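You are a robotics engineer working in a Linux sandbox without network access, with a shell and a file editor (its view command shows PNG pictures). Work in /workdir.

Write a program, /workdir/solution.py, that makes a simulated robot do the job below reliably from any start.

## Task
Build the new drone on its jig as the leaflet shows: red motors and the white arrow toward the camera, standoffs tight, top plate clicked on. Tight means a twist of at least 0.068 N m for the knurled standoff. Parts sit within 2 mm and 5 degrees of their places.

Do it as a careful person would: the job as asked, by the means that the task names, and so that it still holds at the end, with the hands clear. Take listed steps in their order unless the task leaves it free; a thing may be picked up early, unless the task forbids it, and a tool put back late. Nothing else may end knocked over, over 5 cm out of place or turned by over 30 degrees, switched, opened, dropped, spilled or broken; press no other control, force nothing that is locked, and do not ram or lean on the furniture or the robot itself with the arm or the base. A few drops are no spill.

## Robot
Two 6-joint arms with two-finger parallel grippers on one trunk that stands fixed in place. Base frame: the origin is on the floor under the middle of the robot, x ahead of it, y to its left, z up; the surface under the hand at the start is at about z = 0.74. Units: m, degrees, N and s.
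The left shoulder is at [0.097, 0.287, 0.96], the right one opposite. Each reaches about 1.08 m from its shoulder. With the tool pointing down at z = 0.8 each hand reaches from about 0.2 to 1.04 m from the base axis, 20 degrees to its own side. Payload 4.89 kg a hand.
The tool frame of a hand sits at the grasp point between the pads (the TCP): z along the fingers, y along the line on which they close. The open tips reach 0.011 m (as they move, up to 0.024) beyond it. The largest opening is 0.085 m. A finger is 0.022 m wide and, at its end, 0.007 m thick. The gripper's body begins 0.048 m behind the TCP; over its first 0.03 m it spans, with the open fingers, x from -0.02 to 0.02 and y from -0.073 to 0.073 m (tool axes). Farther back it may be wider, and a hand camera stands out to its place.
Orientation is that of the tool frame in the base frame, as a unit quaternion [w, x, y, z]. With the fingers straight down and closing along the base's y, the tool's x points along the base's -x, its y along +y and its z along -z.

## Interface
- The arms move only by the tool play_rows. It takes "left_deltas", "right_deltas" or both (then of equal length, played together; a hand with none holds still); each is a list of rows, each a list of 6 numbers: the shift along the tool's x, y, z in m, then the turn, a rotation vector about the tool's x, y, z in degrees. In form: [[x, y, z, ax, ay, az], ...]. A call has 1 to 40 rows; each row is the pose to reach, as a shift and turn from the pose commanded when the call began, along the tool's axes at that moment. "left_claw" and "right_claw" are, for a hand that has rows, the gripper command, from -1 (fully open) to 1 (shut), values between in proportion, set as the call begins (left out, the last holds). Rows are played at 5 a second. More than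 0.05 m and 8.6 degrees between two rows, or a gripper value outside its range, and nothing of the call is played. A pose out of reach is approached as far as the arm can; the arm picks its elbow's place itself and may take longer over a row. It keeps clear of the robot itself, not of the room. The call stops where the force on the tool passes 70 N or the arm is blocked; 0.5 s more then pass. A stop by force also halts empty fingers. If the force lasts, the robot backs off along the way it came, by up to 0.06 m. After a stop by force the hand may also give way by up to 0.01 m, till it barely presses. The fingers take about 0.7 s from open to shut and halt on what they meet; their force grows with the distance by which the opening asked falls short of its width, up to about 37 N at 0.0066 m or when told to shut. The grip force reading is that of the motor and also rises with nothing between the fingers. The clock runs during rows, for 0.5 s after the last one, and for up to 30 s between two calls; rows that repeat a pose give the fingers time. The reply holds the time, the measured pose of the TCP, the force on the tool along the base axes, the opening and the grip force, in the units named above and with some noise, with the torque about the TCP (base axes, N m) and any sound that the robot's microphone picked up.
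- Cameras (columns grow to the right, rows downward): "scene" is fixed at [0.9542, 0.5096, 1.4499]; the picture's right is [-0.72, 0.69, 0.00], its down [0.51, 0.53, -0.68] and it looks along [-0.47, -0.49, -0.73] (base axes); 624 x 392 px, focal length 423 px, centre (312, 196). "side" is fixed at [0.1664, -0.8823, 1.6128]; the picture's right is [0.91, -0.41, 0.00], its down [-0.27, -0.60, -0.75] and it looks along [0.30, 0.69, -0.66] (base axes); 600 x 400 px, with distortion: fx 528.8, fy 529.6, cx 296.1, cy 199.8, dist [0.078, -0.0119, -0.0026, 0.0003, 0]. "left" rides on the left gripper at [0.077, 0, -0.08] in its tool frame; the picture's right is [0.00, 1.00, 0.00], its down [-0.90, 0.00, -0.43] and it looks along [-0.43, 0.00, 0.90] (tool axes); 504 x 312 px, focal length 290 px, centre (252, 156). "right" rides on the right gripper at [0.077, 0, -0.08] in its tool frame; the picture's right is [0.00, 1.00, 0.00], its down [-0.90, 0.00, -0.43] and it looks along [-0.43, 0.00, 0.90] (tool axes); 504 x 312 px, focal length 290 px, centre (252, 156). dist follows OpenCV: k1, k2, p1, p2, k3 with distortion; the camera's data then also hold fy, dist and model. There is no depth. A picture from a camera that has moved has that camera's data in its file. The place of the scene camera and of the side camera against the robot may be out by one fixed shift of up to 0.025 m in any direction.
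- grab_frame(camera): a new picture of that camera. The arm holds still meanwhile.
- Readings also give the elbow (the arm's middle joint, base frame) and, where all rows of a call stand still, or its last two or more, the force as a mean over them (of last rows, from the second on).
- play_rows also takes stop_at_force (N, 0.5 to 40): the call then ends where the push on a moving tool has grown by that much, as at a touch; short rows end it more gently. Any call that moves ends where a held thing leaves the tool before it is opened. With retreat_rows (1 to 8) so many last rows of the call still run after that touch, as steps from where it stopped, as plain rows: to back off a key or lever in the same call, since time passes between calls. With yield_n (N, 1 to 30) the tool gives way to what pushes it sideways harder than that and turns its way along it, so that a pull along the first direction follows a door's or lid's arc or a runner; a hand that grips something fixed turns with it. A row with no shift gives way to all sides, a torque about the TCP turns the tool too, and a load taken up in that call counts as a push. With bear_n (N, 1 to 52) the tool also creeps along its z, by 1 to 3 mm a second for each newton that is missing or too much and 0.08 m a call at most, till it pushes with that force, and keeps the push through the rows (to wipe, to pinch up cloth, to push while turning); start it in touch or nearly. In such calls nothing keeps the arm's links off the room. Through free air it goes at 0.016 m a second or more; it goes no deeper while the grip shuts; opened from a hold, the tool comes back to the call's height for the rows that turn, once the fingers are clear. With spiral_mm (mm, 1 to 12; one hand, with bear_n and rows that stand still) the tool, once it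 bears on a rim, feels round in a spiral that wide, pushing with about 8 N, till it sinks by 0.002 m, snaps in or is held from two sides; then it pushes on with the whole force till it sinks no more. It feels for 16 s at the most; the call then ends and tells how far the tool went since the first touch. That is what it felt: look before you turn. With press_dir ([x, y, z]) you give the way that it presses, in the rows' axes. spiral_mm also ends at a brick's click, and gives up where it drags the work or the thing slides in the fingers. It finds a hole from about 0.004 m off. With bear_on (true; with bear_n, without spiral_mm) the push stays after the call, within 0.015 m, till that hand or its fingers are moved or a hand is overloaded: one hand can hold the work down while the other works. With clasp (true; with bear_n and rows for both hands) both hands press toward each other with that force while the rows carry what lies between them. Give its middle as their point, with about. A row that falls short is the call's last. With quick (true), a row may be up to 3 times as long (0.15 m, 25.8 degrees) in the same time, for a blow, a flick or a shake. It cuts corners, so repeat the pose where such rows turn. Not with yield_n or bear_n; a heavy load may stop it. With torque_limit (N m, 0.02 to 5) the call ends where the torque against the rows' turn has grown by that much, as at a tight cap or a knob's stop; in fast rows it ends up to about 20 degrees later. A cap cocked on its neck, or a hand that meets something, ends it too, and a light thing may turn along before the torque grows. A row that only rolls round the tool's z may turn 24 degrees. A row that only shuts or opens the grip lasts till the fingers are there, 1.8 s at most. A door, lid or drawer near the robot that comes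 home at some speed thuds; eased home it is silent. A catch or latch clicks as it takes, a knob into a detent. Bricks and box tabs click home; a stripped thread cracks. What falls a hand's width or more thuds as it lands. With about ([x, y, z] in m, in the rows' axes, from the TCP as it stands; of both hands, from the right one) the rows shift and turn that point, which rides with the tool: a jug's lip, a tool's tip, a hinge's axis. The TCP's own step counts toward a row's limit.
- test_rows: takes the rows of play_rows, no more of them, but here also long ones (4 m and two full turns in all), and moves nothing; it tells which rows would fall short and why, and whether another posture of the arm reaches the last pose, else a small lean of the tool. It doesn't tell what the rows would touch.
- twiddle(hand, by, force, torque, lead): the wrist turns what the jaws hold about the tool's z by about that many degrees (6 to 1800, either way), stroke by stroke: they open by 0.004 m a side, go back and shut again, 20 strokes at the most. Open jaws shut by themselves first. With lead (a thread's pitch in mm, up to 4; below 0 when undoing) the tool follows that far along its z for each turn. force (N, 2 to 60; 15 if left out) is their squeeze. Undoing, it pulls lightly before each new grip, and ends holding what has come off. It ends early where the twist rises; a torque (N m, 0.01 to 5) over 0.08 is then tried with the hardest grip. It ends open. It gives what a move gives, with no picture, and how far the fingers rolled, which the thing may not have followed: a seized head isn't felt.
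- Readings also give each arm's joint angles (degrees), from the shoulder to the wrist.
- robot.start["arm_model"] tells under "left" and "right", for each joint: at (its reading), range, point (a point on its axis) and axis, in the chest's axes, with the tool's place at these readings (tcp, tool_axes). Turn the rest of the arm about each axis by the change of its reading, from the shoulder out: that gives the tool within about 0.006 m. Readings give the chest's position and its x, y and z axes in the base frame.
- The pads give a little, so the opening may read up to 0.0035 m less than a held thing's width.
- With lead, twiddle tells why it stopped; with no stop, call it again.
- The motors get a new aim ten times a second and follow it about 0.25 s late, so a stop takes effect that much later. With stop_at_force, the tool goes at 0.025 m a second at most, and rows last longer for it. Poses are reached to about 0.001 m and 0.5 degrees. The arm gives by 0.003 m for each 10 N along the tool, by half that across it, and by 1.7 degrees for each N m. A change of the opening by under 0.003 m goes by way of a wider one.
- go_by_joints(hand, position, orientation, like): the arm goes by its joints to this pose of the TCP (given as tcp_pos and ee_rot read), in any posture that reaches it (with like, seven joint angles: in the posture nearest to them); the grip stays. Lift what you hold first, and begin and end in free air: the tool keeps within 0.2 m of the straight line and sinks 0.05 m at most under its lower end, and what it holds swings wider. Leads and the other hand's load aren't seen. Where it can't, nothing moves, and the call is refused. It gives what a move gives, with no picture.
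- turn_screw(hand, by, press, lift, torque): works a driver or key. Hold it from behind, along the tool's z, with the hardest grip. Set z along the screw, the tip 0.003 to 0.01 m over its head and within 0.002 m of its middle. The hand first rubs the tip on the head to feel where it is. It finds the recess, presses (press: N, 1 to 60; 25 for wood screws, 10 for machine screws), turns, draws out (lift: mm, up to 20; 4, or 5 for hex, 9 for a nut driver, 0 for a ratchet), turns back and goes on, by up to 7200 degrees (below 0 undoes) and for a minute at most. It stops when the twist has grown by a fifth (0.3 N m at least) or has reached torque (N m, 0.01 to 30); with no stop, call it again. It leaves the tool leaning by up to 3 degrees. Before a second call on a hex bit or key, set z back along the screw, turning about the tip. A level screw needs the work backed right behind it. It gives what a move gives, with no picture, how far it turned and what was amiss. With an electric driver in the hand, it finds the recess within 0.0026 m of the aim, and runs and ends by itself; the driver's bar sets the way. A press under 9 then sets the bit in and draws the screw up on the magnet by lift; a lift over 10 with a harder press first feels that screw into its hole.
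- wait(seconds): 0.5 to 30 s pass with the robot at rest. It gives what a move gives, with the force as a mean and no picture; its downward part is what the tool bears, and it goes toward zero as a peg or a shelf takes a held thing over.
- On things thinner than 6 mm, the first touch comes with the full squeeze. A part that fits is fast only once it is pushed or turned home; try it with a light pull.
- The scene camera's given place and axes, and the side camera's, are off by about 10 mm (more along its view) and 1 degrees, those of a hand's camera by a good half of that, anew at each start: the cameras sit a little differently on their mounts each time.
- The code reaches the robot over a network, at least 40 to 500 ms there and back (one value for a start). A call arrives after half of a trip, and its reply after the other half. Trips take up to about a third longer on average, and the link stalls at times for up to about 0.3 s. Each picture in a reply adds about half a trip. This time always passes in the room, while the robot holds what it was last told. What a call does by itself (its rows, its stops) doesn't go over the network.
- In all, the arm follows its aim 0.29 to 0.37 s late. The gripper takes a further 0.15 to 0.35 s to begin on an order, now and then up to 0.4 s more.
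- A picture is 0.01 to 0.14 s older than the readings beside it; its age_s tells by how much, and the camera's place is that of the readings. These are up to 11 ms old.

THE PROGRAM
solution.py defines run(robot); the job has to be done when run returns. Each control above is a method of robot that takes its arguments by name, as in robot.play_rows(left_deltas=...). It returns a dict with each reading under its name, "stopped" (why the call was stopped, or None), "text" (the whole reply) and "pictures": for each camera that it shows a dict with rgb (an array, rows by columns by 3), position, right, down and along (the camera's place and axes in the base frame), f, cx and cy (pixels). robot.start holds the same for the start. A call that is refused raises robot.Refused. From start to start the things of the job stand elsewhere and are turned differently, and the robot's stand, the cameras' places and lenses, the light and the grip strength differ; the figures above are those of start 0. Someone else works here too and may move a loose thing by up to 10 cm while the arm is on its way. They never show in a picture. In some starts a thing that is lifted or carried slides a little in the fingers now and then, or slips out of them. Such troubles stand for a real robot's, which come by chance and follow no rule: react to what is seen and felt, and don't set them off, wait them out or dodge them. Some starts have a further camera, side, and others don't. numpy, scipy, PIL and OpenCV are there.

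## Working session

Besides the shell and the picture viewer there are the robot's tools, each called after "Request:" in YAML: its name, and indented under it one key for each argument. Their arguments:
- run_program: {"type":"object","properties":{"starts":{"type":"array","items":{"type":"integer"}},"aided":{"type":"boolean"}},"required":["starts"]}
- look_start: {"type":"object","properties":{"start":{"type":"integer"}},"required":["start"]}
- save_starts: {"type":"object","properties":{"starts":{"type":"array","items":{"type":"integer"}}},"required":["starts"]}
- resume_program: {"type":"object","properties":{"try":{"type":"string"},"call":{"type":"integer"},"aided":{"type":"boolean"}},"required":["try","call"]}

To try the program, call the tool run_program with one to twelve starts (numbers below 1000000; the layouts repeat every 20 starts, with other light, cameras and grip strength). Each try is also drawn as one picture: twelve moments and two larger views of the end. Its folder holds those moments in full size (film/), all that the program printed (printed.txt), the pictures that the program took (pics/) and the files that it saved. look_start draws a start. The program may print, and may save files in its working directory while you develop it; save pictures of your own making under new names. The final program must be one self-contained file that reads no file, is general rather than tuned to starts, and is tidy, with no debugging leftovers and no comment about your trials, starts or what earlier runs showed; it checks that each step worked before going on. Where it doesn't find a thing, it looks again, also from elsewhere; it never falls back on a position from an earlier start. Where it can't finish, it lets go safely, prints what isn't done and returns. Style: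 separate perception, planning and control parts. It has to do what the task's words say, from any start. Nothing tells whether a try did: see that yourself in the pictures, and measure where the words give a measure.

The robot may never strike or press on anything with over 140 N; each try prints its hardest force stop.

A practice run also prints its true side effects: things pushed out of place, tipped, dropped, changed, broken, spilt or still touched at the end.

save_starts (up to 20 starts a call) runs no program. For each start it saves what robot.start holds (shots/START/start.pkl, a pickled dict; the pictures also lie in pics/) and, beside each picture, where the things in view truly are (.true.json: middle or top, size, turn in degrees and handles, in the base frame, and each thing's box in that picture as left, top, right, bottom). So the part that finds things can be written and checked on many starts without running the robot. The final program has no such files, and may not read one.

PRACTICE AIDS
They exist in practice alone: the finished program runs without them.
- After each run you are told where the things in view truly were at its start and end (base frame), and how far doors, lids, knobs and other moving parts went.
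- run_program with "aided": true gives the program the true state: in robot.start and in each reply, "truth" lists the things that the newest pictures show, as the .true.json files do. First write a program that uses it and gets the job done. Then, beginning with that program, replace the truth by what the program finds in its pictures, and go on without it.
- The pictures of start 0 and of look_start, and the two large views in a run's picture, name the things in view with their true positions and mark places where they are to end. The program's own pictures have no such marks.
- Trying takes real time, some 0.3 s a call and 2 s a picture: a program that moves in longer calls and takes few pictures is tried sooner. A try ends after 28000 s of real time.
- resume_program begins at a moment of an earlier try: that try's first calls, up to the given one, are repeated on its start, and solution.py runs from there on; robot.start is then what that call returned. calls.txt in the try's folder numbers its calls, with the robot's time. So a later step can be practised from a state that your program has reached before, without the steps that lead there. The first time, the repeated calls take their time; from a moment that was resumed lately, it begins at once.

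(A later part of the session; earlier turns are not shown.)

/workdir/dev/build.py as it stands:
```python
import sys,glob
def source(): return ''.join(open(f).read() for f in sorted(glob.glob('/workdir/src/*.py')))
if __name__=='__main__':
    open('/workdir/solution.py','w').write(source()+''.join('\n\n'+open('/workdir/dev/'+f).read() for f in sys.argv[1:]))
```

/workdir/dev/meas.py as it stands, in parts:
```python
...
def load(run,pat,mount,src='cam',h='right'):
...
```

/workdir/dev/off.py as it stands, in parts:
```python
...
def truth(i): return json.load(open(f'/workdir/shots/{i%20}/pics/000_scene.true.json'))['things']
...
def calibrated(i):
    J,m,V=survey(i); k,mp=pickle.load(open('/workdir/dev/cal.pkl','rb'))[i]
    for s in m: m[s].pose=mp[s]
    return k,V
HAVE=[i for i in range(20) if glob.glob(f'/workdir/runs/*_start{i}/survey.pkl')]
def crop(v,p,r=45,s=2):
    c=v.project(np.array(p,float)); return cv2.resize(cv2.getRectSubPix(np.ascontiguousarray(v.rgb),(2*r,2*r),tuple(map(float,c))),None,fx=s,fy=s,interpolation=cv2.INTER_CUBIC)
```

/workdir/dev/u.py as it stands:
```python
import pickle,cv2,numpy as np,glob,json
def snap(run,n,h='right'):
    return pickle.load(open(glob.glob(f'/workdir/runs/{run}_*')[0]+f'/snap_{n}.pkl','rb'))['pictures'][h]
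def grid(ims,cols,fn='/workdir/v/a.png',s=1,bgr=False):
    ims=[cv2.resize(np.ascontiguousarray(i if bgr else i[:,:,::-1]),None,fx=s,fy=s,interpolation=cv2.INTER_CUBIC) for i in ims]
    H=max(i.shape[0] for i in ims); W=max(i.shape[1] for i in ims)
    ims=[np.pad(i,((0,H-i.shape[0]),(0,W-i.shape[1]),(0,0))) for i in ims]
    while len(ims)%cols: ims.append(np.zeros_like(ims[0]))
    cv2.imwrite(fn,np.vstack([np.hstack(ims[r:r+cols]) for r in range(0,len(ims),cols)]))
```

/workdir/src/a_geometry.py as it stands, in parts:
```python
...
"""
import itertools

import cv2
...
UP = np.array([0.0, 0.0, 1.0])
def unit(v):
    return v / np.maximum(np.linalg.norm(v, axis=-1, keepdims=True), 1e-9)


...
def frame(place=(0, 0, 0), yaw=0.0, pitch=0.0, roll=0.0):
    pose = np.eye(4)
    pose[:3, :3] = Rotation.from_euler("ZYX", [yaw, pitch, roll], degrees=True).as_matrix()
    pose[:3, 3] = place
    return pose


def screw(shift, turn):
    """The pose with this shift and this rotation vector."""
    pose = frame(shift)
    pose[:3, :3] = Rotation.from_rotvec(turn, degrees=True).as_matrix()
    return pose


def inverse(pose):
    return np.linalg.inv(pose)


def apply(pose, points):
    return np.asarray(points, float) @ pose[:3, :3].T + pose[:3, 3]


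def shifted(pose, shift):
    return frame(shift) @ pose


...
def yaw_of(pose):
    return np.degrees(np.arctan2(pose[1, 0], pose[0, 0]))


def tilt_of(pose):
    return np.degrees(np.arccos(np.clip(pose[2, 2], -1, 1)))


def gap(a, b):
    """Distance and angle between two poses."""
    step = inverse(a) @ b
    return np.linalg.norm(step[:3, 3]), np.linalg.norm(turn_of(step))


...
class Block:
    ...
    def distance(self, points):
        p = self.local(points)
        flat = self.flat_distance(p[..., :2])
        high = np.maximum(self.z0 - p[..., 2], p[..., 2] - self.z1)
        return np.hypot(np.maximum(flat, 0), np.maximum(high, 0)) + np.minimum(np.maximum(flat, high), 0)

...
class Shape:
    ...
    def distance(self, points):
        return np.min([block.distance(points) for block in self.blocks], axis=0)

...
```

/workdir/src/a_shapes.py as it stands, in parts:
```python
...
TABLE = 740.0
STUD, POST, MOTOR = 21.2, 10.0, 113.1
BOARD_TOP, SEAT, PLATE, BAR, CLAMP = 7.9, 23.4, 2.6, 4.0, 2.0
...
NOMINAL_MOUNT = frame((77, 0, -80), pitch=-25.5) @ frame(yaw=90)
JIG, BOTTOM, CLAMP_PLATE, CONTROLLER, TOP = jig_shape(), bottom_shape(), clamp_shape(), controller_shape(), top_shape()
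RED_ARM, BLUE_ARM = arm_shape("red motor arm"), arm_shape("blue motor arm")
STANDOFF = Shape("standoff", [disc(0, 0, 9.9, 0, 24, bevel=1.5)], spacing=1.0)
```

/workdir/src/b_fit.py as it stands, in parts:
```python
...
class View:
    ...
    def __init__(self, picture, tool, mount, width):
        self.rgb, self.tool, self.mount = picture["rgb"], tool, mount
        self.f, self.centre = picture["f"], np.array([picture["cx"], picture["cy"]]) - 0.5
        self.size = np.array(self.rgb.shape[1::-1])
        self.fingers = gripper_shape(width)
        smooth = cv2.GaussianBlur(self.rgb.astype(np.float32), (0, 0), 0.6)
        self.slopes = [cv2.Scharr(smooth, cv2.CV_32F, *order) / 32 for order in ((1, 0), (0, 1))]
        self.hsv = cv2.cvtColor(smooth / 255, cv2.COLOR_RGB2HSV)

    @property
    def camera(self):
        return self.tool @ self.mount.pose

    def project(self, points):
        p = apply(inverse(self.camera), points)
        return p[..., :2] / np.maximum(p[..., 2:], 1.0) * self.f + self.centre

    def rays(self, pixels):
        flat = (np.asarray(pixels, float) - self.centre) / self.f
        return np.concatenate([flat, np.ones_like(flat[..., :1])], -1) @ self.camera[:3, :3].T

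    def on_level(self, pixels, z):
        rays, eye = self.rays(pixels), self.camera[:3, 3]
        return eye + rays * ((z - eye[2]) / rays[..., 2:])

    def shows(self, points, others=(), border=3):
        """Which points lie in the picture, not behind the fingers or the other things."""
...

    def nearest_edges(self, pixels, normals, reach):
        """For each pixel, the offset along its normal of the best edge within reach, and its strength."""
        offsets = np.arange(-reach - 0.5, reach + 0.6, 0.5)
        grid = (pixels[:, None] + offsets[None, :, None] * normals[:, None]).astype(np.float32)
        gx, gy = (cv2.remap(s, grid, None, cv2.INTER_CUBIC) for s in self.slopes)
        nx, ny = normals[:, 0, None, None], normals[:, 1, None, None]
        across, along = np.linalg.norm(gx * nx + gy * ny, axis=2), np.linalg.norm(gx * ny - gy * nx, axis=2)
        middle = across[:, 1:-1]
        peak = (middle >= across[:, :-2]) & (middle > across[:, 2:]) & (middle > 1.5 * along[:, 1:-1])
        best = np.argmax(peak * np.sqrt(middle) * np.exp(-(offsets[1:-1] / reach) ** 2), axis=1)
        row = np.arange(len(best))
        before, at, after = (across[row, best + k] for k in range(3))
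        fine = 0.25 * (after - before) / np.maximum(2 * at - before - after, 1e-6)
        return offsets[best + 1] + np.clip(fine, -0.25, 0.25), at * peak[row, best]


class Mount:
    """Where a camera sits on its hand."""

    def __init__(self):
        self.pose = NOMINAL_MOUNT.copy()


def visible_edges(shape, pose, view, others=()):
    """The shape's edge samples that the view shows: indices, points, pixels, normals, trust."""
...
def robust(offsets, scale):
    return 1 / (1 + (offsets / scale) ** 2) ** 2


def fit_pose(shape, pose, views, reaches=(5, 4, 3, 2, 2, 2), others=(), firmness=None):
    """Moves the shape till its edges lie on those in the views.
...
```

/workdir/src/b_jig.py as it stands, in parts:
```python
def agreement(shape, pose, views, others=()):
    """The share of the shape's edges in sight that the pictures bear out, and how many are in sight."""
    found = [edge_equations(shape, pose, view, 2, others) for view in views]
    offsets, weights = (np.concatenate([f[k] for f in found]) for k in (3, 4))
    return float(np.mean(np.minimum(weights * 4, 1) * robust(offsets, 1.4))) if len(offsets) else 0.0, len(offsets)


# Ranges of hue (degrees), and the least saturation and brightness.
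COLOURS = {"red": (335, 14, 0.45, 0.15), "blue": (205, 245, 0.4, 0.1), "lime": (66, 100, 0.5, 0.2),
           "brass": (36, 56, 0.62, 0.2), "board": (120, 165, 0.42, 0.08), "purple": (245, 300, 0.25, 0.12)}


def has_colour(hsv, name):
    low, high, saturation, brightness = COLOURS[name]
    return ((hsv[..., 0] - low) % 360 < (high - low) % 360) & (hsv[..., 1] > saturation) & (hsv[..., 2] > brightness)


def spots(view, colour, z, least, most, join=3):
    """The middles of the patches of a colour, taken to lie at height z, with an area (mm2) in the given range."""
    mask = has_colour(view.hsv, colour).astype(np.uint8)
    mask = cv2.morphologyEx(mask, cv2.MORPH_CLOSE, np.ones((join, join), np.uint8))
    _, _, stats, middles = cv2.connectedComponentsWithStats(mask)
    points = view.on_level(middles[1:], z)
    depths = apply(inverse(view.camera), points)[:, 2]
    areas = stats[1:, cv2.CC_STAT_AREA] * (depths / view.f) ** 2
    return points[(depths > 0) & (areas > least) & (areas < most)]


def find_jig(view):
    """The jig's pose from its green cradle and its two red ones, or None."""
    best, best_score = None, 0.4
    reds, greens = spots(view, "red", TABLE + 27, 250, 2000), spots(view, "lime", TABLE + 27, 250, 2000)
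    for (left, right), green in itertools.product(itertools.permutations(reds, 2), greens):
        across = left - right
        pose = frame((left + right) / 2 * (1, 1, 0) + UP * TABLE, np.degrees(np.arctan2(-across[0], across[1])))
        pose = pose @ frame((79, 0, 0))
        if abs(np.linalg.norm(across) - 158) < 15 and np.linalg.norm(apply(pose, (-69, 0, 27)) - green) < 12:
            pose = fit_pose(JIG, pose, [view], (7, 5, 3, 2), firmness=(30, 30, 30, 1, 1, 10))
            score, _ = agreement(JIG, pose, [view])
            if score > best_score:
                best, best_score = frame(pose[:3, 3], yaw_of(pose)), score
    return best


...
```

View /workdir/v/a.png

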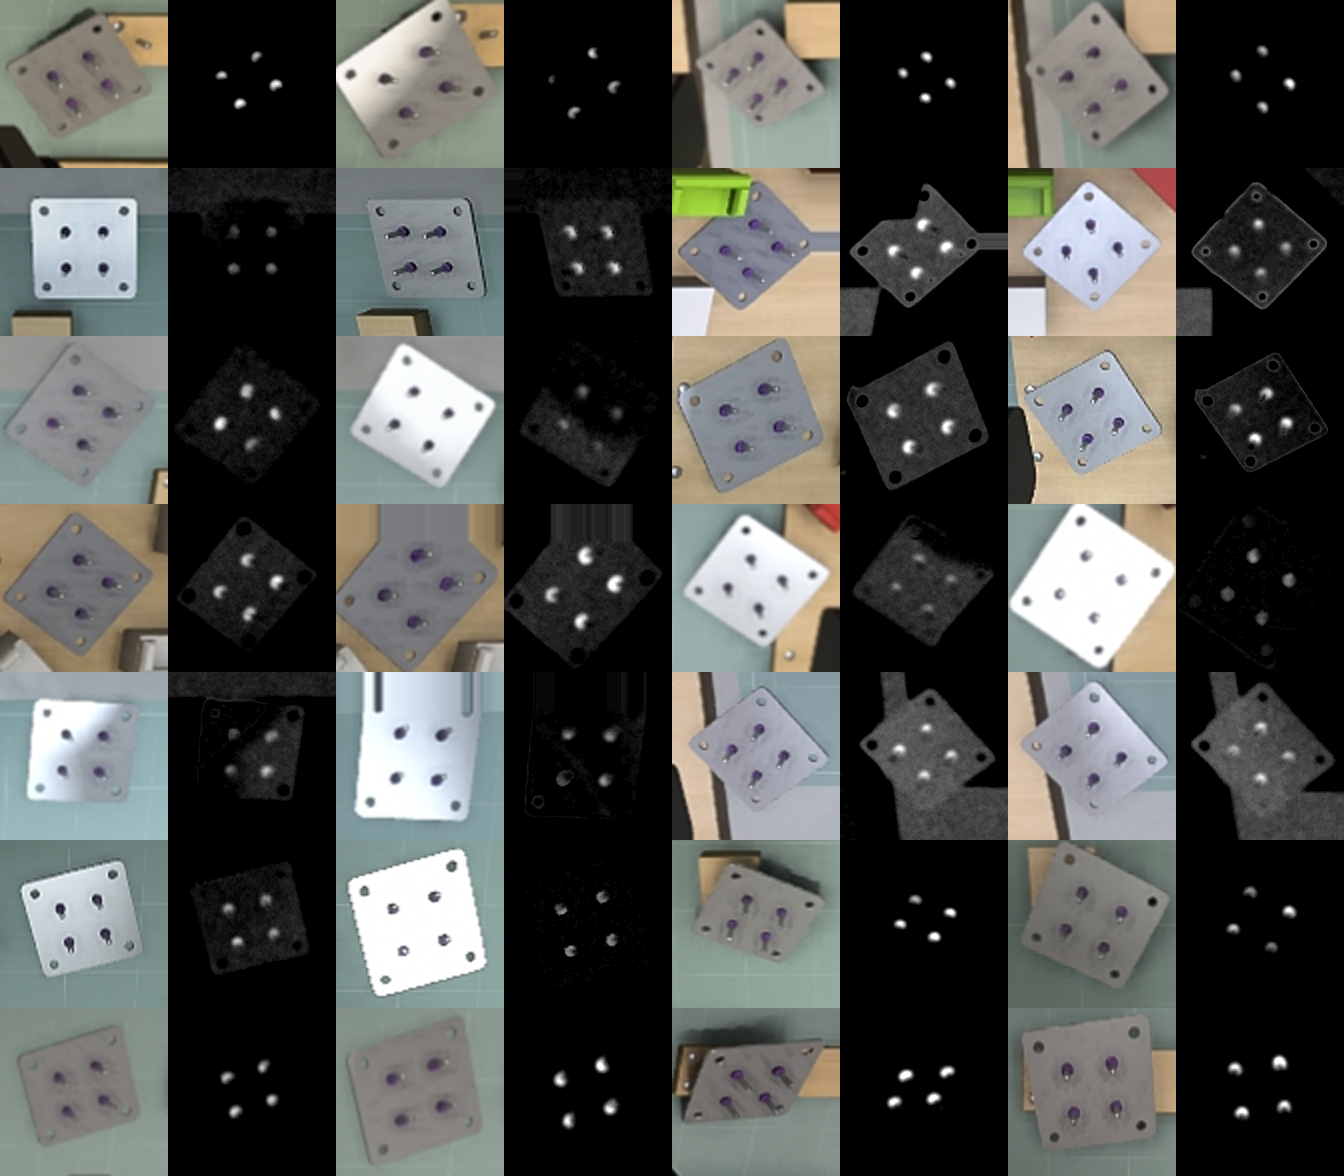

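```bash
cd /workdir; python3 - <<'EOF'
s=open('/workdir/src/b_jig.py').read()
a=s.index('# Ranges of hue'); b=s.index('def find_jig')
s=s[:a]+'''# Ranges of hue (degrees), and the least saturation and brightness.
COLOURS = {"red": (335, 14, 0.42, 0.12), "blue": (205, 245, 0.42, 0.08), "lime": (66, 100, 0.5, 0.2),
           "brass": (36, 56, 0.62, 0.2), "green": (115, 170, 0.42, 0.06)}


def colour_mask(view, colour):
    """The pixels of a colour. The four small purple spacers are joined into one patch."""
    if colour == "purple":
        red, green, blue = cv2.split(view.smooth)
        purple = np.minimum(red + 12, blue) - green
        dots = purple - cv2.GaussianBlur(np.maximum(purple, 0), (0, 0), 4) > 7
        dots &= (purple > 10) & (view.hsv[..., 2] < cv2.GaussianBlur(view.hsv[..., 2], (0, 0), 4))
        size = int(24 * view.f / (view.camera[2, 3] - TABLE))
        return cv2.dilate(dots.astype(np.uint8), cv2.getStructuringElement(cv2.MORPH_ELLIPSE, (size, size)))
    low, high, saturation, brightness = COLOURS[colour]
    mask = ((view.hsv[..., 0] - low) % 360 < (high - low) % 360) & (view.hsv[..., 1:] > (saturation, brightness)).all(-1)
    mask = cv2.morphologyEx(mask.astype(np.uint8), cv2.MORPH_CLOSE, np.ones((5, 5), np.uint8))
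    return cv2.drawContours(mask, cv2.findContours(mask, cv2.RETR_EXTERNAL, cv2.CHAIN_APPROX_SIMPLE)[0], -1, 1, -1)


def spots(view, colour, z, least, most):
    """The middles of the patches of a colour, taken to lie at height z, with an area (mm2) in the given range."""
    _, _, stats, middles = cv2.connectedComponentsWithStats(colour_mask(view, colour))
    points = view.on_level(middles[1:], z)
    depths = apply(inverse(view.camera), points)[:, 2]
    areas = stats[1:, cv2.CC_STAT_AREA] * (depths / view.f) ** 2
    return points[(depths > 0) & (areas > least) & (areas < most)]


'''+s[b:]
open('/workdir/src/b_jig.py','w').write(s)
s=open('/workdir/src/b_fit.py').read()
s=s.replace("        smooth = cv2.Gauss","        self.smooth = smooth = cv2.Gauss")
s=s.replace('''    def nearest_edges(''','''    @functools.cached_property
    def edge_maps(self):
        """For eight directions of the normal, how near each pixel is to such an edge (0 to 1)."""
        maps = []
        for angle in np.arange(8) * np.pi / 8:
            c, s = np.float32(np.cos(angle)), np.float32(np.sin(angle))
            across = np.linalg.norm(self.slopes[0] * c + self.slopes[1] * s, axis=2)
            along = np.linalg.norm(self.slopes[0] * s - self.slopes[1] * c, axis=2)
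            strength = np.clip((across - 2 * along - 2) / 10, 0, 1)
            maps.append(cv2.GaussianBlur(cv2.dilate(strength, np.ones((3, 3))), (0, 0), 1.2))
        return (np.array(maps) * 255).astype(np.uint8)

    def nearest_edges(''')
open('/workdir/src/b_fit.py','w').write(s)
s=open('/workdir/src/a_geometry.py').read()
s=s.replace("import itertools\n","import functools\nimport itertools\n")
open('/workdir/src/a_geometry.py','w').write(s)
EOF
cat > src/b_parts.py <<'EOF'


class Kind:
    """How a sort of part is told: a coloured patch on it, and the ways that it may lie."""

    def __init__(self, shape, count, colour, anchor, areas, period):
        self.shape, self.count, self.colour, self.areas = shape, count, colour, areas
        self.anchor = np.array(anchor, float)
        yaws = np.arange(0, period, 4.0)
        leans = [(p, r) for p in range(-24, 25, 8) for r in range(-24, 25, 8) if 0 < np.hypot(p, r) < 28]
        self.level = Rotation.from_euler("ZYX", [(y, 0, 0) for y in yaws], degrees=True).as_matrix()
        self.leaning = Rotation.from_euler("ZYX", [(y, *lean) for y in yaws for lean in leans], degrees=True).as_matrix()
        if shape is STANDOFF:
            self.leaning = Rotation.from_euler("ZYX", [(y, 90, 0) for y in range(0, 180, 12)], degrees=True).as_matrix()


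KINDS = [Kind(BOTTOM, 1, "lime", (-56.5, 0, 19), (200, 1300), 360), Kind(TOP, 1, "lime", (0, 0, 20), (300, 1500), 180),
         Kind(RED_ARM, 2, "red", (MOTOR, 0, 18), (250, 1500), 360), Kind(BLUE_ARM, 2, "blue", (MOTOR, 0, 18), (250, 1500), 360),
         Kind(CLAMP_PLATE, 1, "purple", (0, 0, 3.5), (1200, 4000), 90), Kind(CONTROLLER, 1, "green", (0, 0, 9), (300, 1500), 360),
         Kind(STANDOFF, 4, "brass", (0, 0, 12), (35, 420), 4)]


def anchors(kind, views, table):
    """Where the kind's coloured patches are, by crossing the lines of sight of several views."""
    height = table + kind.anchor[2]
    sights = [(view, point, unit(point - view.camera[:3, 3])) for view in views
              for point in spots(view, kind.colour, height, *kind.areas)]
    found = []
    for view, point, ray in sights:
        options = point + np.arange(0, 30, 1.5)[:, None] * ray / ray[2]
        support = -0.004 * (options[:, 2] - height)
        for other in views:
            misses = [np.linalg.norm(np.cross(options - p, r), axis=1) for v, p, r in sights if v is other and v is not view]
            if misses:
                support += robust(np.min(misses, axis=0), 5)
        found.append((support.max(), options[support.argmax()]))
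    kept = []
    for _, point in sorted(found, key=lambda entry: -entry[0]):
        if all(np.linalg.norm(point - other) > 7 for other in kept):
            kept.append(point)
    return kept


def best_views(point, views, count=3):
    """The views that show the point nearest and most centrally."""
    def rank(view):
        return np.linalg.norm(point - view.camera[:3, 3]) * (1 + np.abs(view.project(point) - view.centre).max() / 400)
    return sorted((view for view in views if view.shows(point[None], border=8)[0]), key=rank)[:count]


def likely_poses(kind, turns, anchor, views, table, count):
    """The best of the poses that put the kind's patch at the anchor, by a quick look at the edges."""
    places = anchor - turns @ kind.anchor
    rims = kind.shape.rows[kind.shape.rows[:, 5] > 0.5]
    if len(turns) < 20:
        poses = [shifted(screw((0, 0, 0), Rotation.from_matrix(turn).as_rotvec(degrees=True)), place) for turn, place in zip(turns, places)]
        return sorted(poses, key=lambda pose: -agreement(kind.shape, pose, views)[0])[:count]
    rims = rims[::max(1, len(rims) // 90)]
    points = (rims[:, :3] + rims[:, 6:9] * rims[:, 9:10]) @ turns.transpose(0, 2, 1) + places[:, None]
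    tangents = np.cross(UP, rims[:, 6:9]) @ turns.transpose(0, 2, 1)
    total, seen = np.zeros(len(turns)), np.zeros(len(turns))
    for view in views:
        pixels = view.project(points)
        along = view.project(points + tangents) - pixels
        sector = np.round(np.arctan2(-along[..., 0], along[..., 1]) * 8 / np.pi).astype(int) % 8
        inside = ((pixels > 0) & (pixels < view.size - 1)).all(-1)
        column, row = np.moveaxis(np.round(np.where(inside[..., None], pixels, 0)).astype(int), -1, 0)
        total += (view.edge_maps[sector, row, column] * inside).sum(1) / 255
        seen += inside.sum(1)
    scores = total / (seen + 20) - 0.02 * np.maximum(table - 3 - points[..., 2].min(1), 0)
    poses = []
    for index in np.argsort(-scores)[:60]:
        pose = frame(places[index])
        pose[:3, :3] = turns[index]
        if len(poses) < count and all(gap(pose, other)[1] > 13 for other in poses):
            poses.append(pose)
    return poses


def refine(shape, pose, views, reaches, others=()):
    """fit_pose for a part. A standoff keeps standing or lying: it is too small to show a lean."""
    if shape is STANDOFF:
        return fit_pose(shape, pose, views, reaches, others, (9, 9, 4, 0.01, 0.01, 15 if tilt_of(pose) > 45 else 0.01))
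    return fit_pose(shape, pose, views, reaches, others, (9, 9, 4, 5, 5, 9))


def pose_at(kind, anchor, views, table, others):
    """The best pose of the kind for this anchor, and how well the pictures bear it out."""
    views, best = best_views(anchor, views), (0.0, None)
    for turns in (kind.level, kind.leaning) if views else ():
        for pose in likely_poses(kind, turns, anchor, views, table, 2):
            pose = refine(kind.shape, pose, views, (5, 3, 2, 2), others)
            score, count = agreement(kind.shape, pose, views, others)
            if count > 25 and score > best[0] and np.linalg.norm(apply(pose, kind.anchor) - anchor) < 12:
                best = score, pose
            if best[0] > 0.8:
                return best
    return best


def find_parts(kinds, views, table, known):
    """Looks for parts of these kinds that aren't among the known (shape, pose) pairs: (score, kind, pose) each."""
    found = []
    for kind in kinds:
        for anchor in anchors(kind, views, table):
            taken = known + [(k.shape, pose) for score, k, pose in found if score > 0.7]
            if all(shape.distance(apply(inverse(pose), anchor)) > 1.5 for shape, pose in taken):
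                score, pose = pose_at(kind, anchor, views, table, [entry for entry in known if entry[0] is JIG])
                if score > 0.3:
                    found.append((score, kind, pose))
    kept = []
    for score, kind, pose in sorted(found, key=lambda entry: -entry[0]):
        anchor = apply(pose, kind.anchor)
        if all(k.shape.distance(apply(inverse(p), anchor)) > 1.5 for _, k, p in kept):
            kept.append((score, kind, pose))
    return kept
EOF
cat > dev/t6.py <<'EOF'
from off import *
CEN={'bottom plate':((0,0,12),90),'red motor arm':((68,0,20),0),'blue motor arm':((68,0,20),0),'clamp plate':((0,0,7.5),0),'flight controller':((0,0,5.5),90),'top plate':((0,0,11.5),90),'standoff':((0,0,12),0)}
res={}
for i in map(int,sys.argv[1:]) if sys.argv[1:] else HAVE:
    J,V=calibrated(i); V=[v for v in V if v.tag=='survey']; t0=time.time()
    F=find_parts(KINDS,V,J[2,3],[(JIG,J)]); T=truth(i); line=[]; used=set()
    for s,k,p in F:
        c,dy=CEN[k.shape.name]; c=apply(p,c)
        d,j=min((np.linalg.norm(np.array(t['centre'])*1000-c),j) for j,t in enumerate(T) if k.shape.name in t['name'])
        per={'clamp plate':90,'top plate':180}.get(k.shape.name,360); e=(yaw_of(p)-T[j]['yaw']-dy+per/2)%per-per/2
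        if k.shape is STANDOFF: e=0
        ok=d<3 and abs(e)<3 and abs(tilt_of(p)-T[j]['tilt'])<3
        if ok: used.add(j)
        line.append('%s%.2f'%(k.shape.name[:3],s)+('' if ok else '!(d%.0f,y%.0f,t%.0f/%d)'%(d,e,tilt_of(p),T[j]['tilt'])))
    print(i,'%.0fs'%(time.time()-t0),' '.join(line),'MISSING',[t['name'] for j,t in enumerate(T) if j not in used and any(n in t['name'] for n in CEN)],flush=True)
    pickle.dump([(s,k.shape.name,p) for s,k,p in F],open(f'/tmp/found{i}.pkl','wb'))
EOF
cd dev; OMP_NUM_THREADS=1 python3 t6.py
```

```text
0 12s sta0.92 sta0.81 cla0.81 red0.79 red0.79 sta0.77 bot0.74 top0.72 blu0.71!(d4,y-0,t9/0) sta0.71 blu0.54!(d8,y-1,t21/0) sta0.44!(d132,y0,t90/0) MISSING ['blue motor arm', 'blue motor arm', 'flight controller']
1 8s blu0.88 sta0.88 cla0.83 red0.82 sta0.82!(d152,y0,t0/0) red0.81 sta0.78 sta0.77 top0.73 bot0.72 blu0.68!(d2,y-1,t4/0) MISSING ['blue motor arm', 'flight controller']
2 13s sta0.94 sta0.91 fli0.85 cla0.85 red0.84 red0.84 top0.78 blu0.77 bot0.65 blu0.64!(d2,y-0,t4/0) sta0.48 bot0.32!(d205,y109,t13/10) sta0.31!(d10,y0,t0/0) MISSING ['blue motor arm', 'knurled standoff']
3 11s sta0.84 blu0.84 sta0.83 sta0.81 blu0.80 red0.78 red0.77 top0.75 bot0.65 blu0.35!(d210,y-7,t26/0) sta0.32!(d8,y0,t90/0) MISSING ['clamp plate', 'flight controller', 'knurled standoff']
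4 5s blu0.85 sta0.85 blu0.84 sta0.82 red0.81 cla0.81 bot0.74 top0.74 red0.73 sta0.66!(d3,y0,t0/0) MISSING ['flight controller', 'knurled standoff', 'knurled standoff']
5 11s sta0.92 sta0.87 red0.85 sta0.83 red0.82 blu0.82 sta0.82 blu0.81 cla0.79 top0.76 bot0.70 bot0.32!(d219,y-111,t13/6) MISSING ['flight controller']
6 9s sta0.87 sta0.87 sta0.84 blu0.82 blu0.81 sta0.81 red0.80 red0.78 cla0.77 top0.76 bot0.68 MISSING ['flight controller']
7 10s sta0.88 red0.86 sta0.82 sta0.81 blu0.81 cla0.80 sta0.79 blu0.76 top0.73 bot0.73 red0.73 sta0.36!(d174,y0,t90/0) MISSING ['flight controller']
8 14s sta0.91 sta0.91 red0.86 cla0.82 blu0.82 fli0.80 red0.80 blu0.79 sta0.78 top0.72 bot0.70 sta0.48!(d222,y0,t90/0) bot0.34!(d217,y-91,t6/5) MISSING ['knurled standoff']
9 15s sta0.90 fli0.83 blu0.81 red0.81 red0.77 blu0.75 sta0.75 top0.74 bot0.71 sta0.64!(d7,y0,t90/90) sta0.53!(d173,y0,t90/0) sta0.43!(d12,y0,t90/90) cla0.35!(d4,y9,t2/0) bot0.32!(d214,y-65,t13/7) sta0.32!(d8,y0,t90/0) MISSING ['clamp plate', 'knurled standoff', 'knurled standoff']
11 10s cla0.89 sta0.87 blu0.83 blu0.80 sta0.80 sta0.80 red0.79 red0.76 top0.73 bot0.71 sta0.40!(d10,y0,t90/0) sta0.36!(d97,y0,t90/0) MISSING ['flight controller', 'knurled standoff']
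12 11s sta0.94 red0.86 fli0.85 sta0.84 blu0.84 red0.83 sta0.83 cla0.82 cla0.82 bot0.74 top0.74 blu0.71!(d2,y0,t6/0) sta0.61 sta0.41!(d147,y0,t90/0) MISSING ['blue motor arm']
13 14s sta0.88 sta0.81 red0.81 sta0.81 cla0.79 sta0.76 blu0.75 blu0.74!(d1,y1,t3/0) red0.73 bot0.69 top0.65 MISSING ['blue motor arm', 'flight controller']
15 14s sta0.94 sta0.91 sta0.90 sta0.85 red0.82 cla0.79 red0.77 blu0.76 top0.72 bot0.70 blu0.45!(d14,y-2,t7/0) sta0.32!(d403,y0,t90/0) MISSING ['blue motor arm', 'flight controller']
```

```bash
cd /workdir/dev; cat > t5.py <<'EOF'
from off import *
ims=[]
for i in (0,1,3,4,8,9,11,15):
    J,V=calibrated(i)
    for name,col,k in (('flight','green',0),('blue','blue',0),('standoff','brass',0),('standoff','brass',2)):
        t=[t for t in truth(i) if name in t['name']][k]; p=np.array(t['centre'])*1000
        if name=='blue': p=apply(frame(p,t['yaw']),(45,0,0))
        W=best_views(p,[v for v in V if v.tag=='survey']); W=(W*2)[:2]
        for v in W:
            c=crop(v,p,22,2); ims.append(c); rgb=v.rgb; v.rgb=np.dstack([colour_mask(v,col)*255]*3); ims.append(crop(v,p,22,2)); v.rgb=rgb
        if name=='flight':
            v=W[0]; q=v.project(apply(frame(p,t['yaw']+90),[(0,10.5,5),(0,-10.5,5)])).round().astype(int); print(i,np.round(v.hsv[q[:,1],q[:,0]],2).tolist(),np.round(np.median(v.hsv[q[0,1]-40:q[0,1]+40,q[0,0]-40:q[0,0]+40].reshape(-1,3),0),2))
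grid(ims,16)
EOF
python3 t5.py
```

```text
0 [[124.97000122070312, 0.36000001430511475, 0.36000001430511475], [125.7300033569336, 0.3700000047683716, 0.36000001430511475]] [99.72  0.13  0.53]
1 [[135.30999755859375, 0.4300000071525574, 0.4000000059604645], [134.58999633789062, 0.4000000059604645, 0.4000000059604645]] [135.1    0.11   0.65]
3 [[157.9199981689453, 0.33000001311302185, 0.4099999964237213], [155.02000427246094, 0.3499999940395355, 0.3799999952316284]] [197.71   0.21   0.62]
4 [[143.6699981689453, 0.2800000011920929, 0.5], [144.60000610351562, 0.25999999046325684, 0.5199999809265137]] [169.02   0.13   0.63]
8 [[166.8000030517578, 0.18000000715255737, 0.6899999976158142], [173.6699981689453, 0.15000000596046448, 0.7400000095367432]] [187.24   0.2    0.68]
9 [[165.91000366210938, 0.23000000417232513, 0.550000011920929], [167.4600067138672, 0.25, 0.550000011920929]] [195.     0.23   0.65]
11 [[142.3699951171875, 0.3400000035762787, 0.3400000035762787], [144.4199981689453, 0.3199999928474426, 0.36000001430511475]] [167.4    0.16   0.48]
15 [[131.74000549316406, 0.3199999928474426, 0.33000001311302185], [136.25999450683594, 0.41999998688697815, 0.3100000023841858]] [139.68   0.1    0.51]
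```

View /workdir/v/a.png

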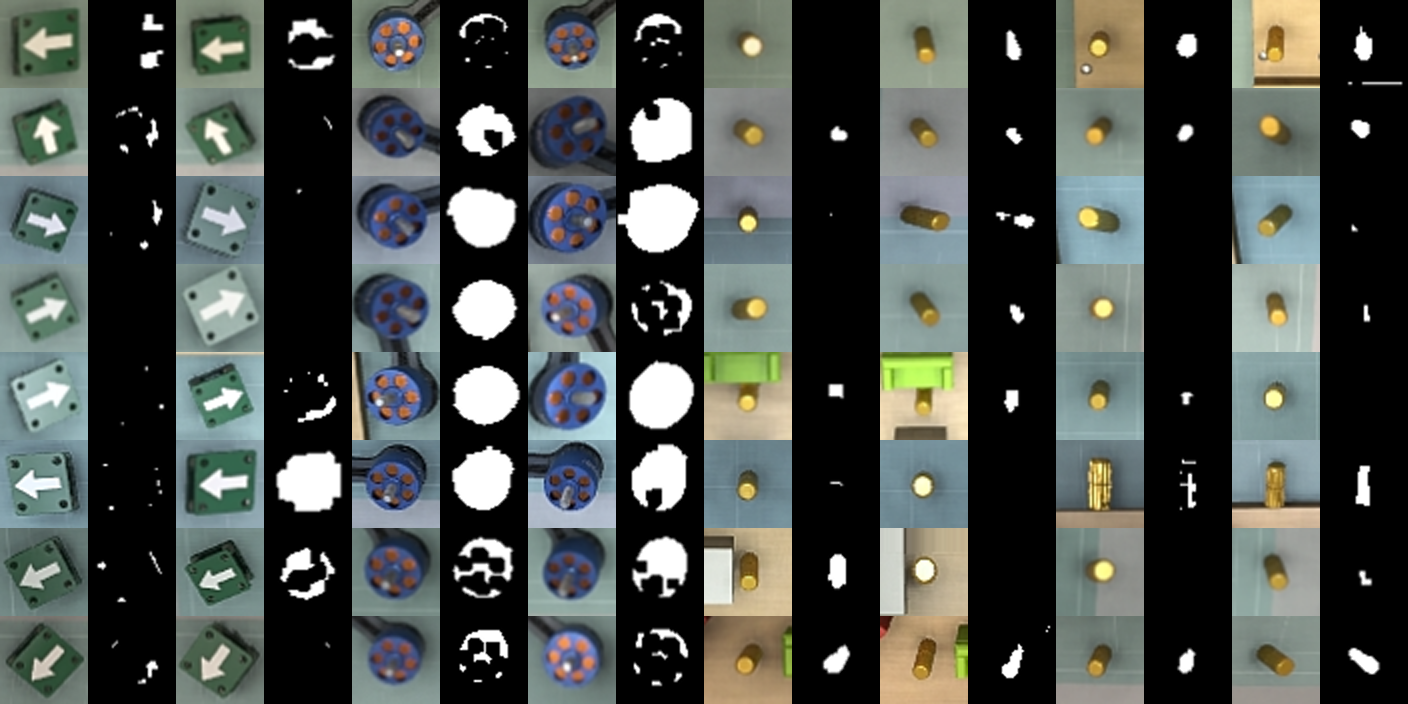

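```bash
cd /workdir; python3 - <<'EOF'
s=open('/workdir/src/b_fit.py').read()
s=s.replace("        self.smooth = smooth = cv2.Gauss","        smooth = cv2.Gauss")
s=s.replace("""        self.hsv = cv2.cvtColor(smooth / 255, cv2.COLOR_RGB2HSV)
""","")
s=s.replace('''    def project(self''','''    @property
    def balanced(self):
        """The picture without the camera's colour cast."""
        return cv2.GaussianBlur(self.rgb.astype(np.float32), (0, 0), 0.6) * np.float32(self.mount.gains)

    def project(self''')
s=s.replace('''    """Where a camera sits on its hand."""''','''    """Where a camera sits on its hand, and the gains that take its colour cast away."""''')
s=s.replace("        self.pose = NOMINAL_MOUNT.copy()","        self.pose, self.gains = NOMINAL_MOUNT.copy(), np.ones(3)")
open('/workdir/src/b_fit.py','w').write(s)
s=open('/workdir/src/b_jig.py').read()
a=s.index('# Ranges of hue'); b=s.index('def spots')
s=s[:a]+'''# Ranges of hue (degrees), and the least saturation and brightness.
COLOURS = {"red": (335, 14, 0.4, 30), "blue": (205, 260, 0.36, 20), "lime": (66, 100, 0.45, 50), "brass": (38, 64, 0.47, 50)}


def round_kernel(size):
    return cv2.getStructuringElement(cv2.MORPH_ELLIPSE, (int(size) | 1,) * 2)


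def colour_mask(view, colour):
    """The pixels of a colour. The four small purple spacers are joined into one patch."""
    picture, per_mm = view.balanced, view.f / (view.camera[2, 3] - TABLE)
    hsv = cv2.cvtColor(picture, cv2.COLOR_RGB2HSV)
    red, green, blue = cv2.split(picture)
    if colour == "purple":
        purple = np.minimum(red + 12, blue) - green
        dots = (purple - cv2.GaussianBlur(np.maximum(purple, 0), (0, 0), 4 * per_mm) > 6) & (purple > 9)
        dots &= green < cv2.GaussianBlur(green, (0, 0), 4 * per_mm) - 10
        return cv2.dilate(dots.astype(np.uint8), round_kernel(24 * per_mm))
    if colour == "white":
        least = picture.min(2)
        return ((cv2.morphologyEx(least, cv2.MORPH_TOPHAT, round_kernel(15 * per_mm)) > 0.3 * least) & (hsv[..., 1] < 0.2)
                & (least > 130)).astype(np.uint8)
    low, high, saturation, brightness = COLOURS[colour]
    mask = ((hsv[..., 0] - low) % 360 < (high - low) % 360) & (hsv[..., 1:] > (saturation, brightness)).all(-1)
    mask = cv2.morphologyEx(mask.astype(np.uint8), cv2.MORPH_CLOSE, round_kernel(7 * per_mm))
    mask = cv2.drawContours(mask, cv2.findContours(mask, cv2.RETR_EXTERNAL, cv2.CHAIN_APPROX_SIMPLE)[0], -1, 1, -1)
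    return cv2.morphologyEx(mask, cv2.MORPH_OPEN, round_kernel(3 * per_mm))


'''+s[b:]
s+='''

def balance_colours(jig, views):
    """Sets the gains of the views' camera so that the jig's white block comes out grey."""
    points = apply(jig, [(x, y, SEAT) for x in range(-12, 13, 4) for y in range(-12, 13, 4)])
    pixels = [np.round(view.project(points[view.shows(points)])).astype(int) for view in views]
    colours = np.vstack([view.rgb[p[:, 1], p[:, 0]] for view, p in zip(views, pixels)]).astype(float)
    colours = colours[colours.max(1) < 250]
    if len(colours) > 20:
        white = np.median(colours, axis=0)
        views[0].mount.gains = white.mean() / white
'''
open('/workdir/src/b_jig.py','w').write(s)
s=open('/workdir/src/b_parts.py').read()
s=s.replace('"green", (0, 0, 9), (300, 1500), 360','"white", (-0.5, 0, 10.6), (85, 260), 360')
open('/workdir/src/b_parts.py','w').write(s)
s=open('/workdir/dev/off.py').read()
s=s.replace("    return k,V\n","    for s in m: balance_colours(k,[v for v in V if v.side==s and v.tag=='cal'])\n    return k,V\n")
open('/workdir/dev/off.py','w').write(s)
EOF
cd dev; cat > t5.py <<'EOF'
from off import *
for i in HAVE:
    J,V=calibrated(i); out=[]
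    for s in ('left','right'):
        W=[v for v in V if v.side==s and v.tag=='cal']; v=W[0]
        pts=apply(J,[(x,y,8) for x in(-40,-30,30,40) for y in (-40,-30,30,40)]); q=v.project(pts).round().astype(int)
        out.append(str(np.round(v.mount.gains,2))+str(np.round(np.median(cv2.cvtColor(v.balanced,cv2.COLOR_RGB2HSV)[q[:,1],q[:,0]],0),2)))
    print(i,out)
EOF
python3 t5.py | tr -s ' '; export OMP_NUM_THREADS=1; python3 t6.py 0 1 2 3 4 5 6 > /tmp/a & python3 t6.py 7 8 9 11 12 13 15 > /tmp/b; wait; cat /tmp/a /tmp/b
```

```text
0 ['[0.93 0.97 1.11][ 36.5 0.34 193.64]', '[0.93 0.98 1.11][ 35.68 0.34 174.56]']
1 ['[0.98 0.99 1.03][ 36.12 0.33 153.47]', '[0.95 0.99 1.07][ 35.05 0.31 189.44]']
2 ['[1.02 0.99 1. ][ 35.98 0.33 164.04]', '[1.03 0.98 0.99][ 36.1 0.31 168.67]']
3 ['[1.05 1. 0.96][ 34.24 0.32 181.24]', '[1.02 1.01 0.97][ 34.38 0.29 175.28]']
4 ['[0.94 1. 1.07][ 35.58 0.32 202.14]', '[1. 0.99 1.01][ 35.16 0.31 198.11]']
5 ['[1. 1. 1.01][ 35.51 0.32 184.8 ]', '[1.03 1. 0.97][ 35.53 0.31 177.36]']
6 ['[1. 0.99 1.01][ 37.28 0.33 170.35]', '[0.99 0.99 1.02][ 36.18 0.31 144.44]']
7 ['[1. 0.98 1.02][ 35.29 0.33 188.68]', '[0.98 0.99 1.03][ 36.16 0.32 163.82]']
8 ['[1.01 0.99 1. ][ 35.13 0.31 185.58]', '[1.02 0.99 0.98][ 35.34 0.31 191.53]']
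9 ['[1.04 1. 0.96][ 34.38 0.32 192.98]', '[1. 1.01 0.99][ 33.69 0.29 190.8 ]']
11 ['[0.98 0.98 1.04][ 34.94 0.33 193.92]', '[1. 0.98 1.02][ 35.68 0.32 196.57]']
12 ['[0.92 1. 1.1 ][ 35.97 0.34 175.68]', '[0.96 0.99 1.06][ 35.97 0.3 214.09]']
13 ['[0.97 0.98 1.06][ 36.68 0.33 182.24]', '[0.95 0.99 1.06][ 35.98 0.31 198.62]']
15 ['[0.97 0.99 1.04][ 35.39 0.33 194.02]', '[0.95 1. 1.06][ 35.34 0.31 176.1 ]']
0 24s sta0.92 fli0.82 sta0.81 cla0.81 blu0.81 red0.79 red0.79 blu0.77 sta0.77 bot0.73 top0.72 sta0.71 sta0.69!(d390,y0,t90/0) fli0.47!(d630,y-33,t30/0) fli0.42!(d519,y145,t41/0) fli0.39!(d627,y93,t9/0) fli0.38!(d542,y108,t23/0) bot0.34!(d434,y-168,t29/0) fli0.31!(d590,y-75,t45/0) MISSING []
1 23s blu0.88 sta0.88 cla0.83 red0.82 sta0.82!(d152,y0,t0/0) red0.81 sta0.77 sta0.77 blu0.75 fli0.75 top0.73 bot0.72 fli0.38!(d151,y51,t27/0) fli0.36!(d257,y-70,t28/0) bot0.32!(d471,y173,t29/0) MISSING []
2 23s sta0.94 sta0.91 cla0.85 fli0.85 red0.84 red0.83 top0.78 blu0.78 sta0.74 blu0.72 bot0.61!(d5,y-1,t12/10) fli0.49!(d512,y39,t26/0) fli0.48!(d486,y-168,t32/0) sta0.48 fli0.41!(d387,y-66,t28/0) bot0.36!(d475,y-54,t29/10) fli0.33!(d327,y-108,t24/0) bot0.32!(d205,y109,t12/10) MISSING ['bottom plate']
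3 35s sta0.91 sta0.84 blu0.84 sta0.83 fli0.83 cla0.82 sta0.81 blu0.81 red0.78 red0.77 top0.75 cla0.69!(d358,y24,t8/0) bot0.65 sta0.59!(d270,y0,t0/0) fli0.44!(d552,y-168,t32/0) bot0.43!(d407,y101,t33/6) fli0.43!(d544,y-85,t29/0) fli0.41!(d566,y13,t4/0) fli0.40!(d532,y154,t41/0) fli0.36!(d528,y107,t4/0) fli0.36!(d539,y172,t29/0) fli0.35!(d420,y-72,t30/0) blu0.35!(d210,y-7,t26/0) fli0.33!(d482,y-93,t24/0) fli0.33!(d578,y20,t26/0) fli0.33!(d422,y-180,t33/0) fli0.31!(d332,y180,t38/0) MISSING []
4 22s blu0.85 sta0.85 blu0.84 fli0.84 sta0.82 red0.81 cla0.81 sta0.76 sta0.76!(d253,y0,t90/0) bot0.74 top0.74 red0.73 sta0.72 fli0.34!(d446,y155,t29/0) MISSING []
5 29s sta0.92 fli0.88 sta0.87 red0.85 blu0.82 red0.82 blu0.82 sta0.82 sta0.82 cla0.79 top0.76 bot0.70 fli0.42!(d476,y123,t36/0) bot0.38!(d466,y158,t27/6) fli0.37!(d205,y161,t49/0) fli0.36!(d480,y149,t30/0) fli0.35!(d550,y121,t31/0) fli0.33!(d411,y136,t7/0) fli0.32!(d601,y38,t21/0) fli0.32!(d468,y75,t2/0) bot0.32!(d218,y-111,t13/6) fli0.31!(d587,y-120,t3/0) MISSING []
6 20s sta0.87 sta0.87 sta0.84 fli0.83 blu0.82 blu0.81 sta0.81 red0.80 red0.78 cla0.77 top0.76 bot0.68 fli0.46!(d372,y35,t37/0) fli0.43!(d194,y79,t47/0) fli0.35!(d305,y-104,t26/0) fli0.32!(d331,y-118,t15/0) fli0.32!(d349,y54,t33/0) bot0.31!(d250,y-16,t31/4) MISSING []
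7 30s sta0.88 red0.86 sta0.81 blu0.81 cla0.80 fli0.76 blu0.76 top0.73 red0.72 bot0.72 sta0.49!(d11,y0,t0/0) sta0.48!(d11,y0,t0/0) fli0.35!(d452,y-53,t2/0) fli0.33!(d415,y-48,t27/0) fli0.32!(d759,y-124,t2/0) MISSING ['knurled standoff', 'knurled standoff']
8 31s sta0.91 sta0.91 red0.86 cla0.82 blu0.82 fli0.81 red0.80 blu0.79 sta0.79 sta0.79 top0.72 bot0.70 sta0.42!(d230,y0,t90/0) sta0.41!(d148,y0,t90/0) bot0.40!(d221,y-92,t23/5) fli0.37!(d404,y-92,t45/0) fli0.37!(d513,y16,t38/0) fli0.35!(d525,y-166,t28/0) fli0.35!(d228,y-22,t30/0) fli0.35!(d215,y-116,t8/0) fli0.31!(d540,y30,t30/0) MISSING []
9 22s sta0.90 sta0.84 fli0.83 blu0.81 red0.81 cla0.80 red0.76 blu0.75 sta0.75 top0.74 bot0.71 sta0.64!(d7,y0,t90/90) fli0.46!(d487,y132,t34/0) fli0.44!(d582,y130,t27/0) sta0.39!(d11,y0,t90/90) bot0.35!(d213,y-60,t23/7) fli0.35!(d608,y131,t3/0) fli0.33!(d348,y6,t28/0) fli0.31!(d542,y-104,t31/0) fli0.30!(d310,y105,t44/0) MISSING ['knurled standoff']
11 25s cla0.89 sta0.87 fli0.85 blu0.83 blu0.80 sta0.80 sta0.79 red0.79 red0.75 top0.73 bot0.71 sta0.57 fli0.57!(d533,y176,t38/0) fli0.53!(d544,y-38,t38/0) fli0.52!(d497,y-8,t30/0) fli0.45!(d263,y68,t22/0) sta0.39!(d10,y0,t90/0) fli0.39!(d333,y-45,t37/0) fli0.32!(d483,y-12,t27/0) MISSING []
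12 25s sta0.94 red0.86 fli0.85 blu0.84 sta0.84 red0.83 cla0.83 cla0.82 blu0.77 sta0.76!(d9,y0,t0/0) bot0.74 top0.73 sta0.61 fli0.61!(d742,y77,t31/0) sta0.50!(d13,y0,t0/0) fli0.41!(d554,y126,t23/0) fli0.41!(d380,y-45,t37/0) fli0.36!(d361,y-2,t31/0) fli0.35!(d552,y171,t26/0) bot0.34!(d432,y-74,t31/18) fli0.33!(d474,y58,t9/0) fli0.32!(d500,y47,t30/0) fli0.30!(d501,y19,t45/0) MISSING ['knurled standoff']
13 23s sta0.88 red0.81 sta0.81 sta0.81 cla0.79 fli0.77 blu0.75 sta0.75 blu0.74 red0.73 fli0.70!(d458,y-0,t36/0) bot0.69 top0.65 blu0.58!(d287,y-87,t24/0) fli0.41!(d398,y-16,t32/0) fli0.32!(d297,y146,t8/0) fli0.31!(d367,y-27,t27/0) MISSING []
15 21s sta0.94 sta0.91 sta0.90 fli0.87 sta0.85 red0.82 cla0.79 red0.76 blu0.76 blu0.76 top0.72 bot0.70 fli0.54!(d552,y-25,t39/0) fli0.50!(d607,y25,t35/0) fli0.47!(d478,y109,t39/0) fli0.45!(d530,y95,t38/0) fli0.44!(d429,y-40,t34/0) fli0.39!(d532,y24,t20/0) fli0.37!(d590,y-110,t25/0) fli0.37!(d309,y-27,t39/0) fli0.36!(d297,y134,t43/0) fli0.35!(d501,y92,t26/0) MISSING []
```

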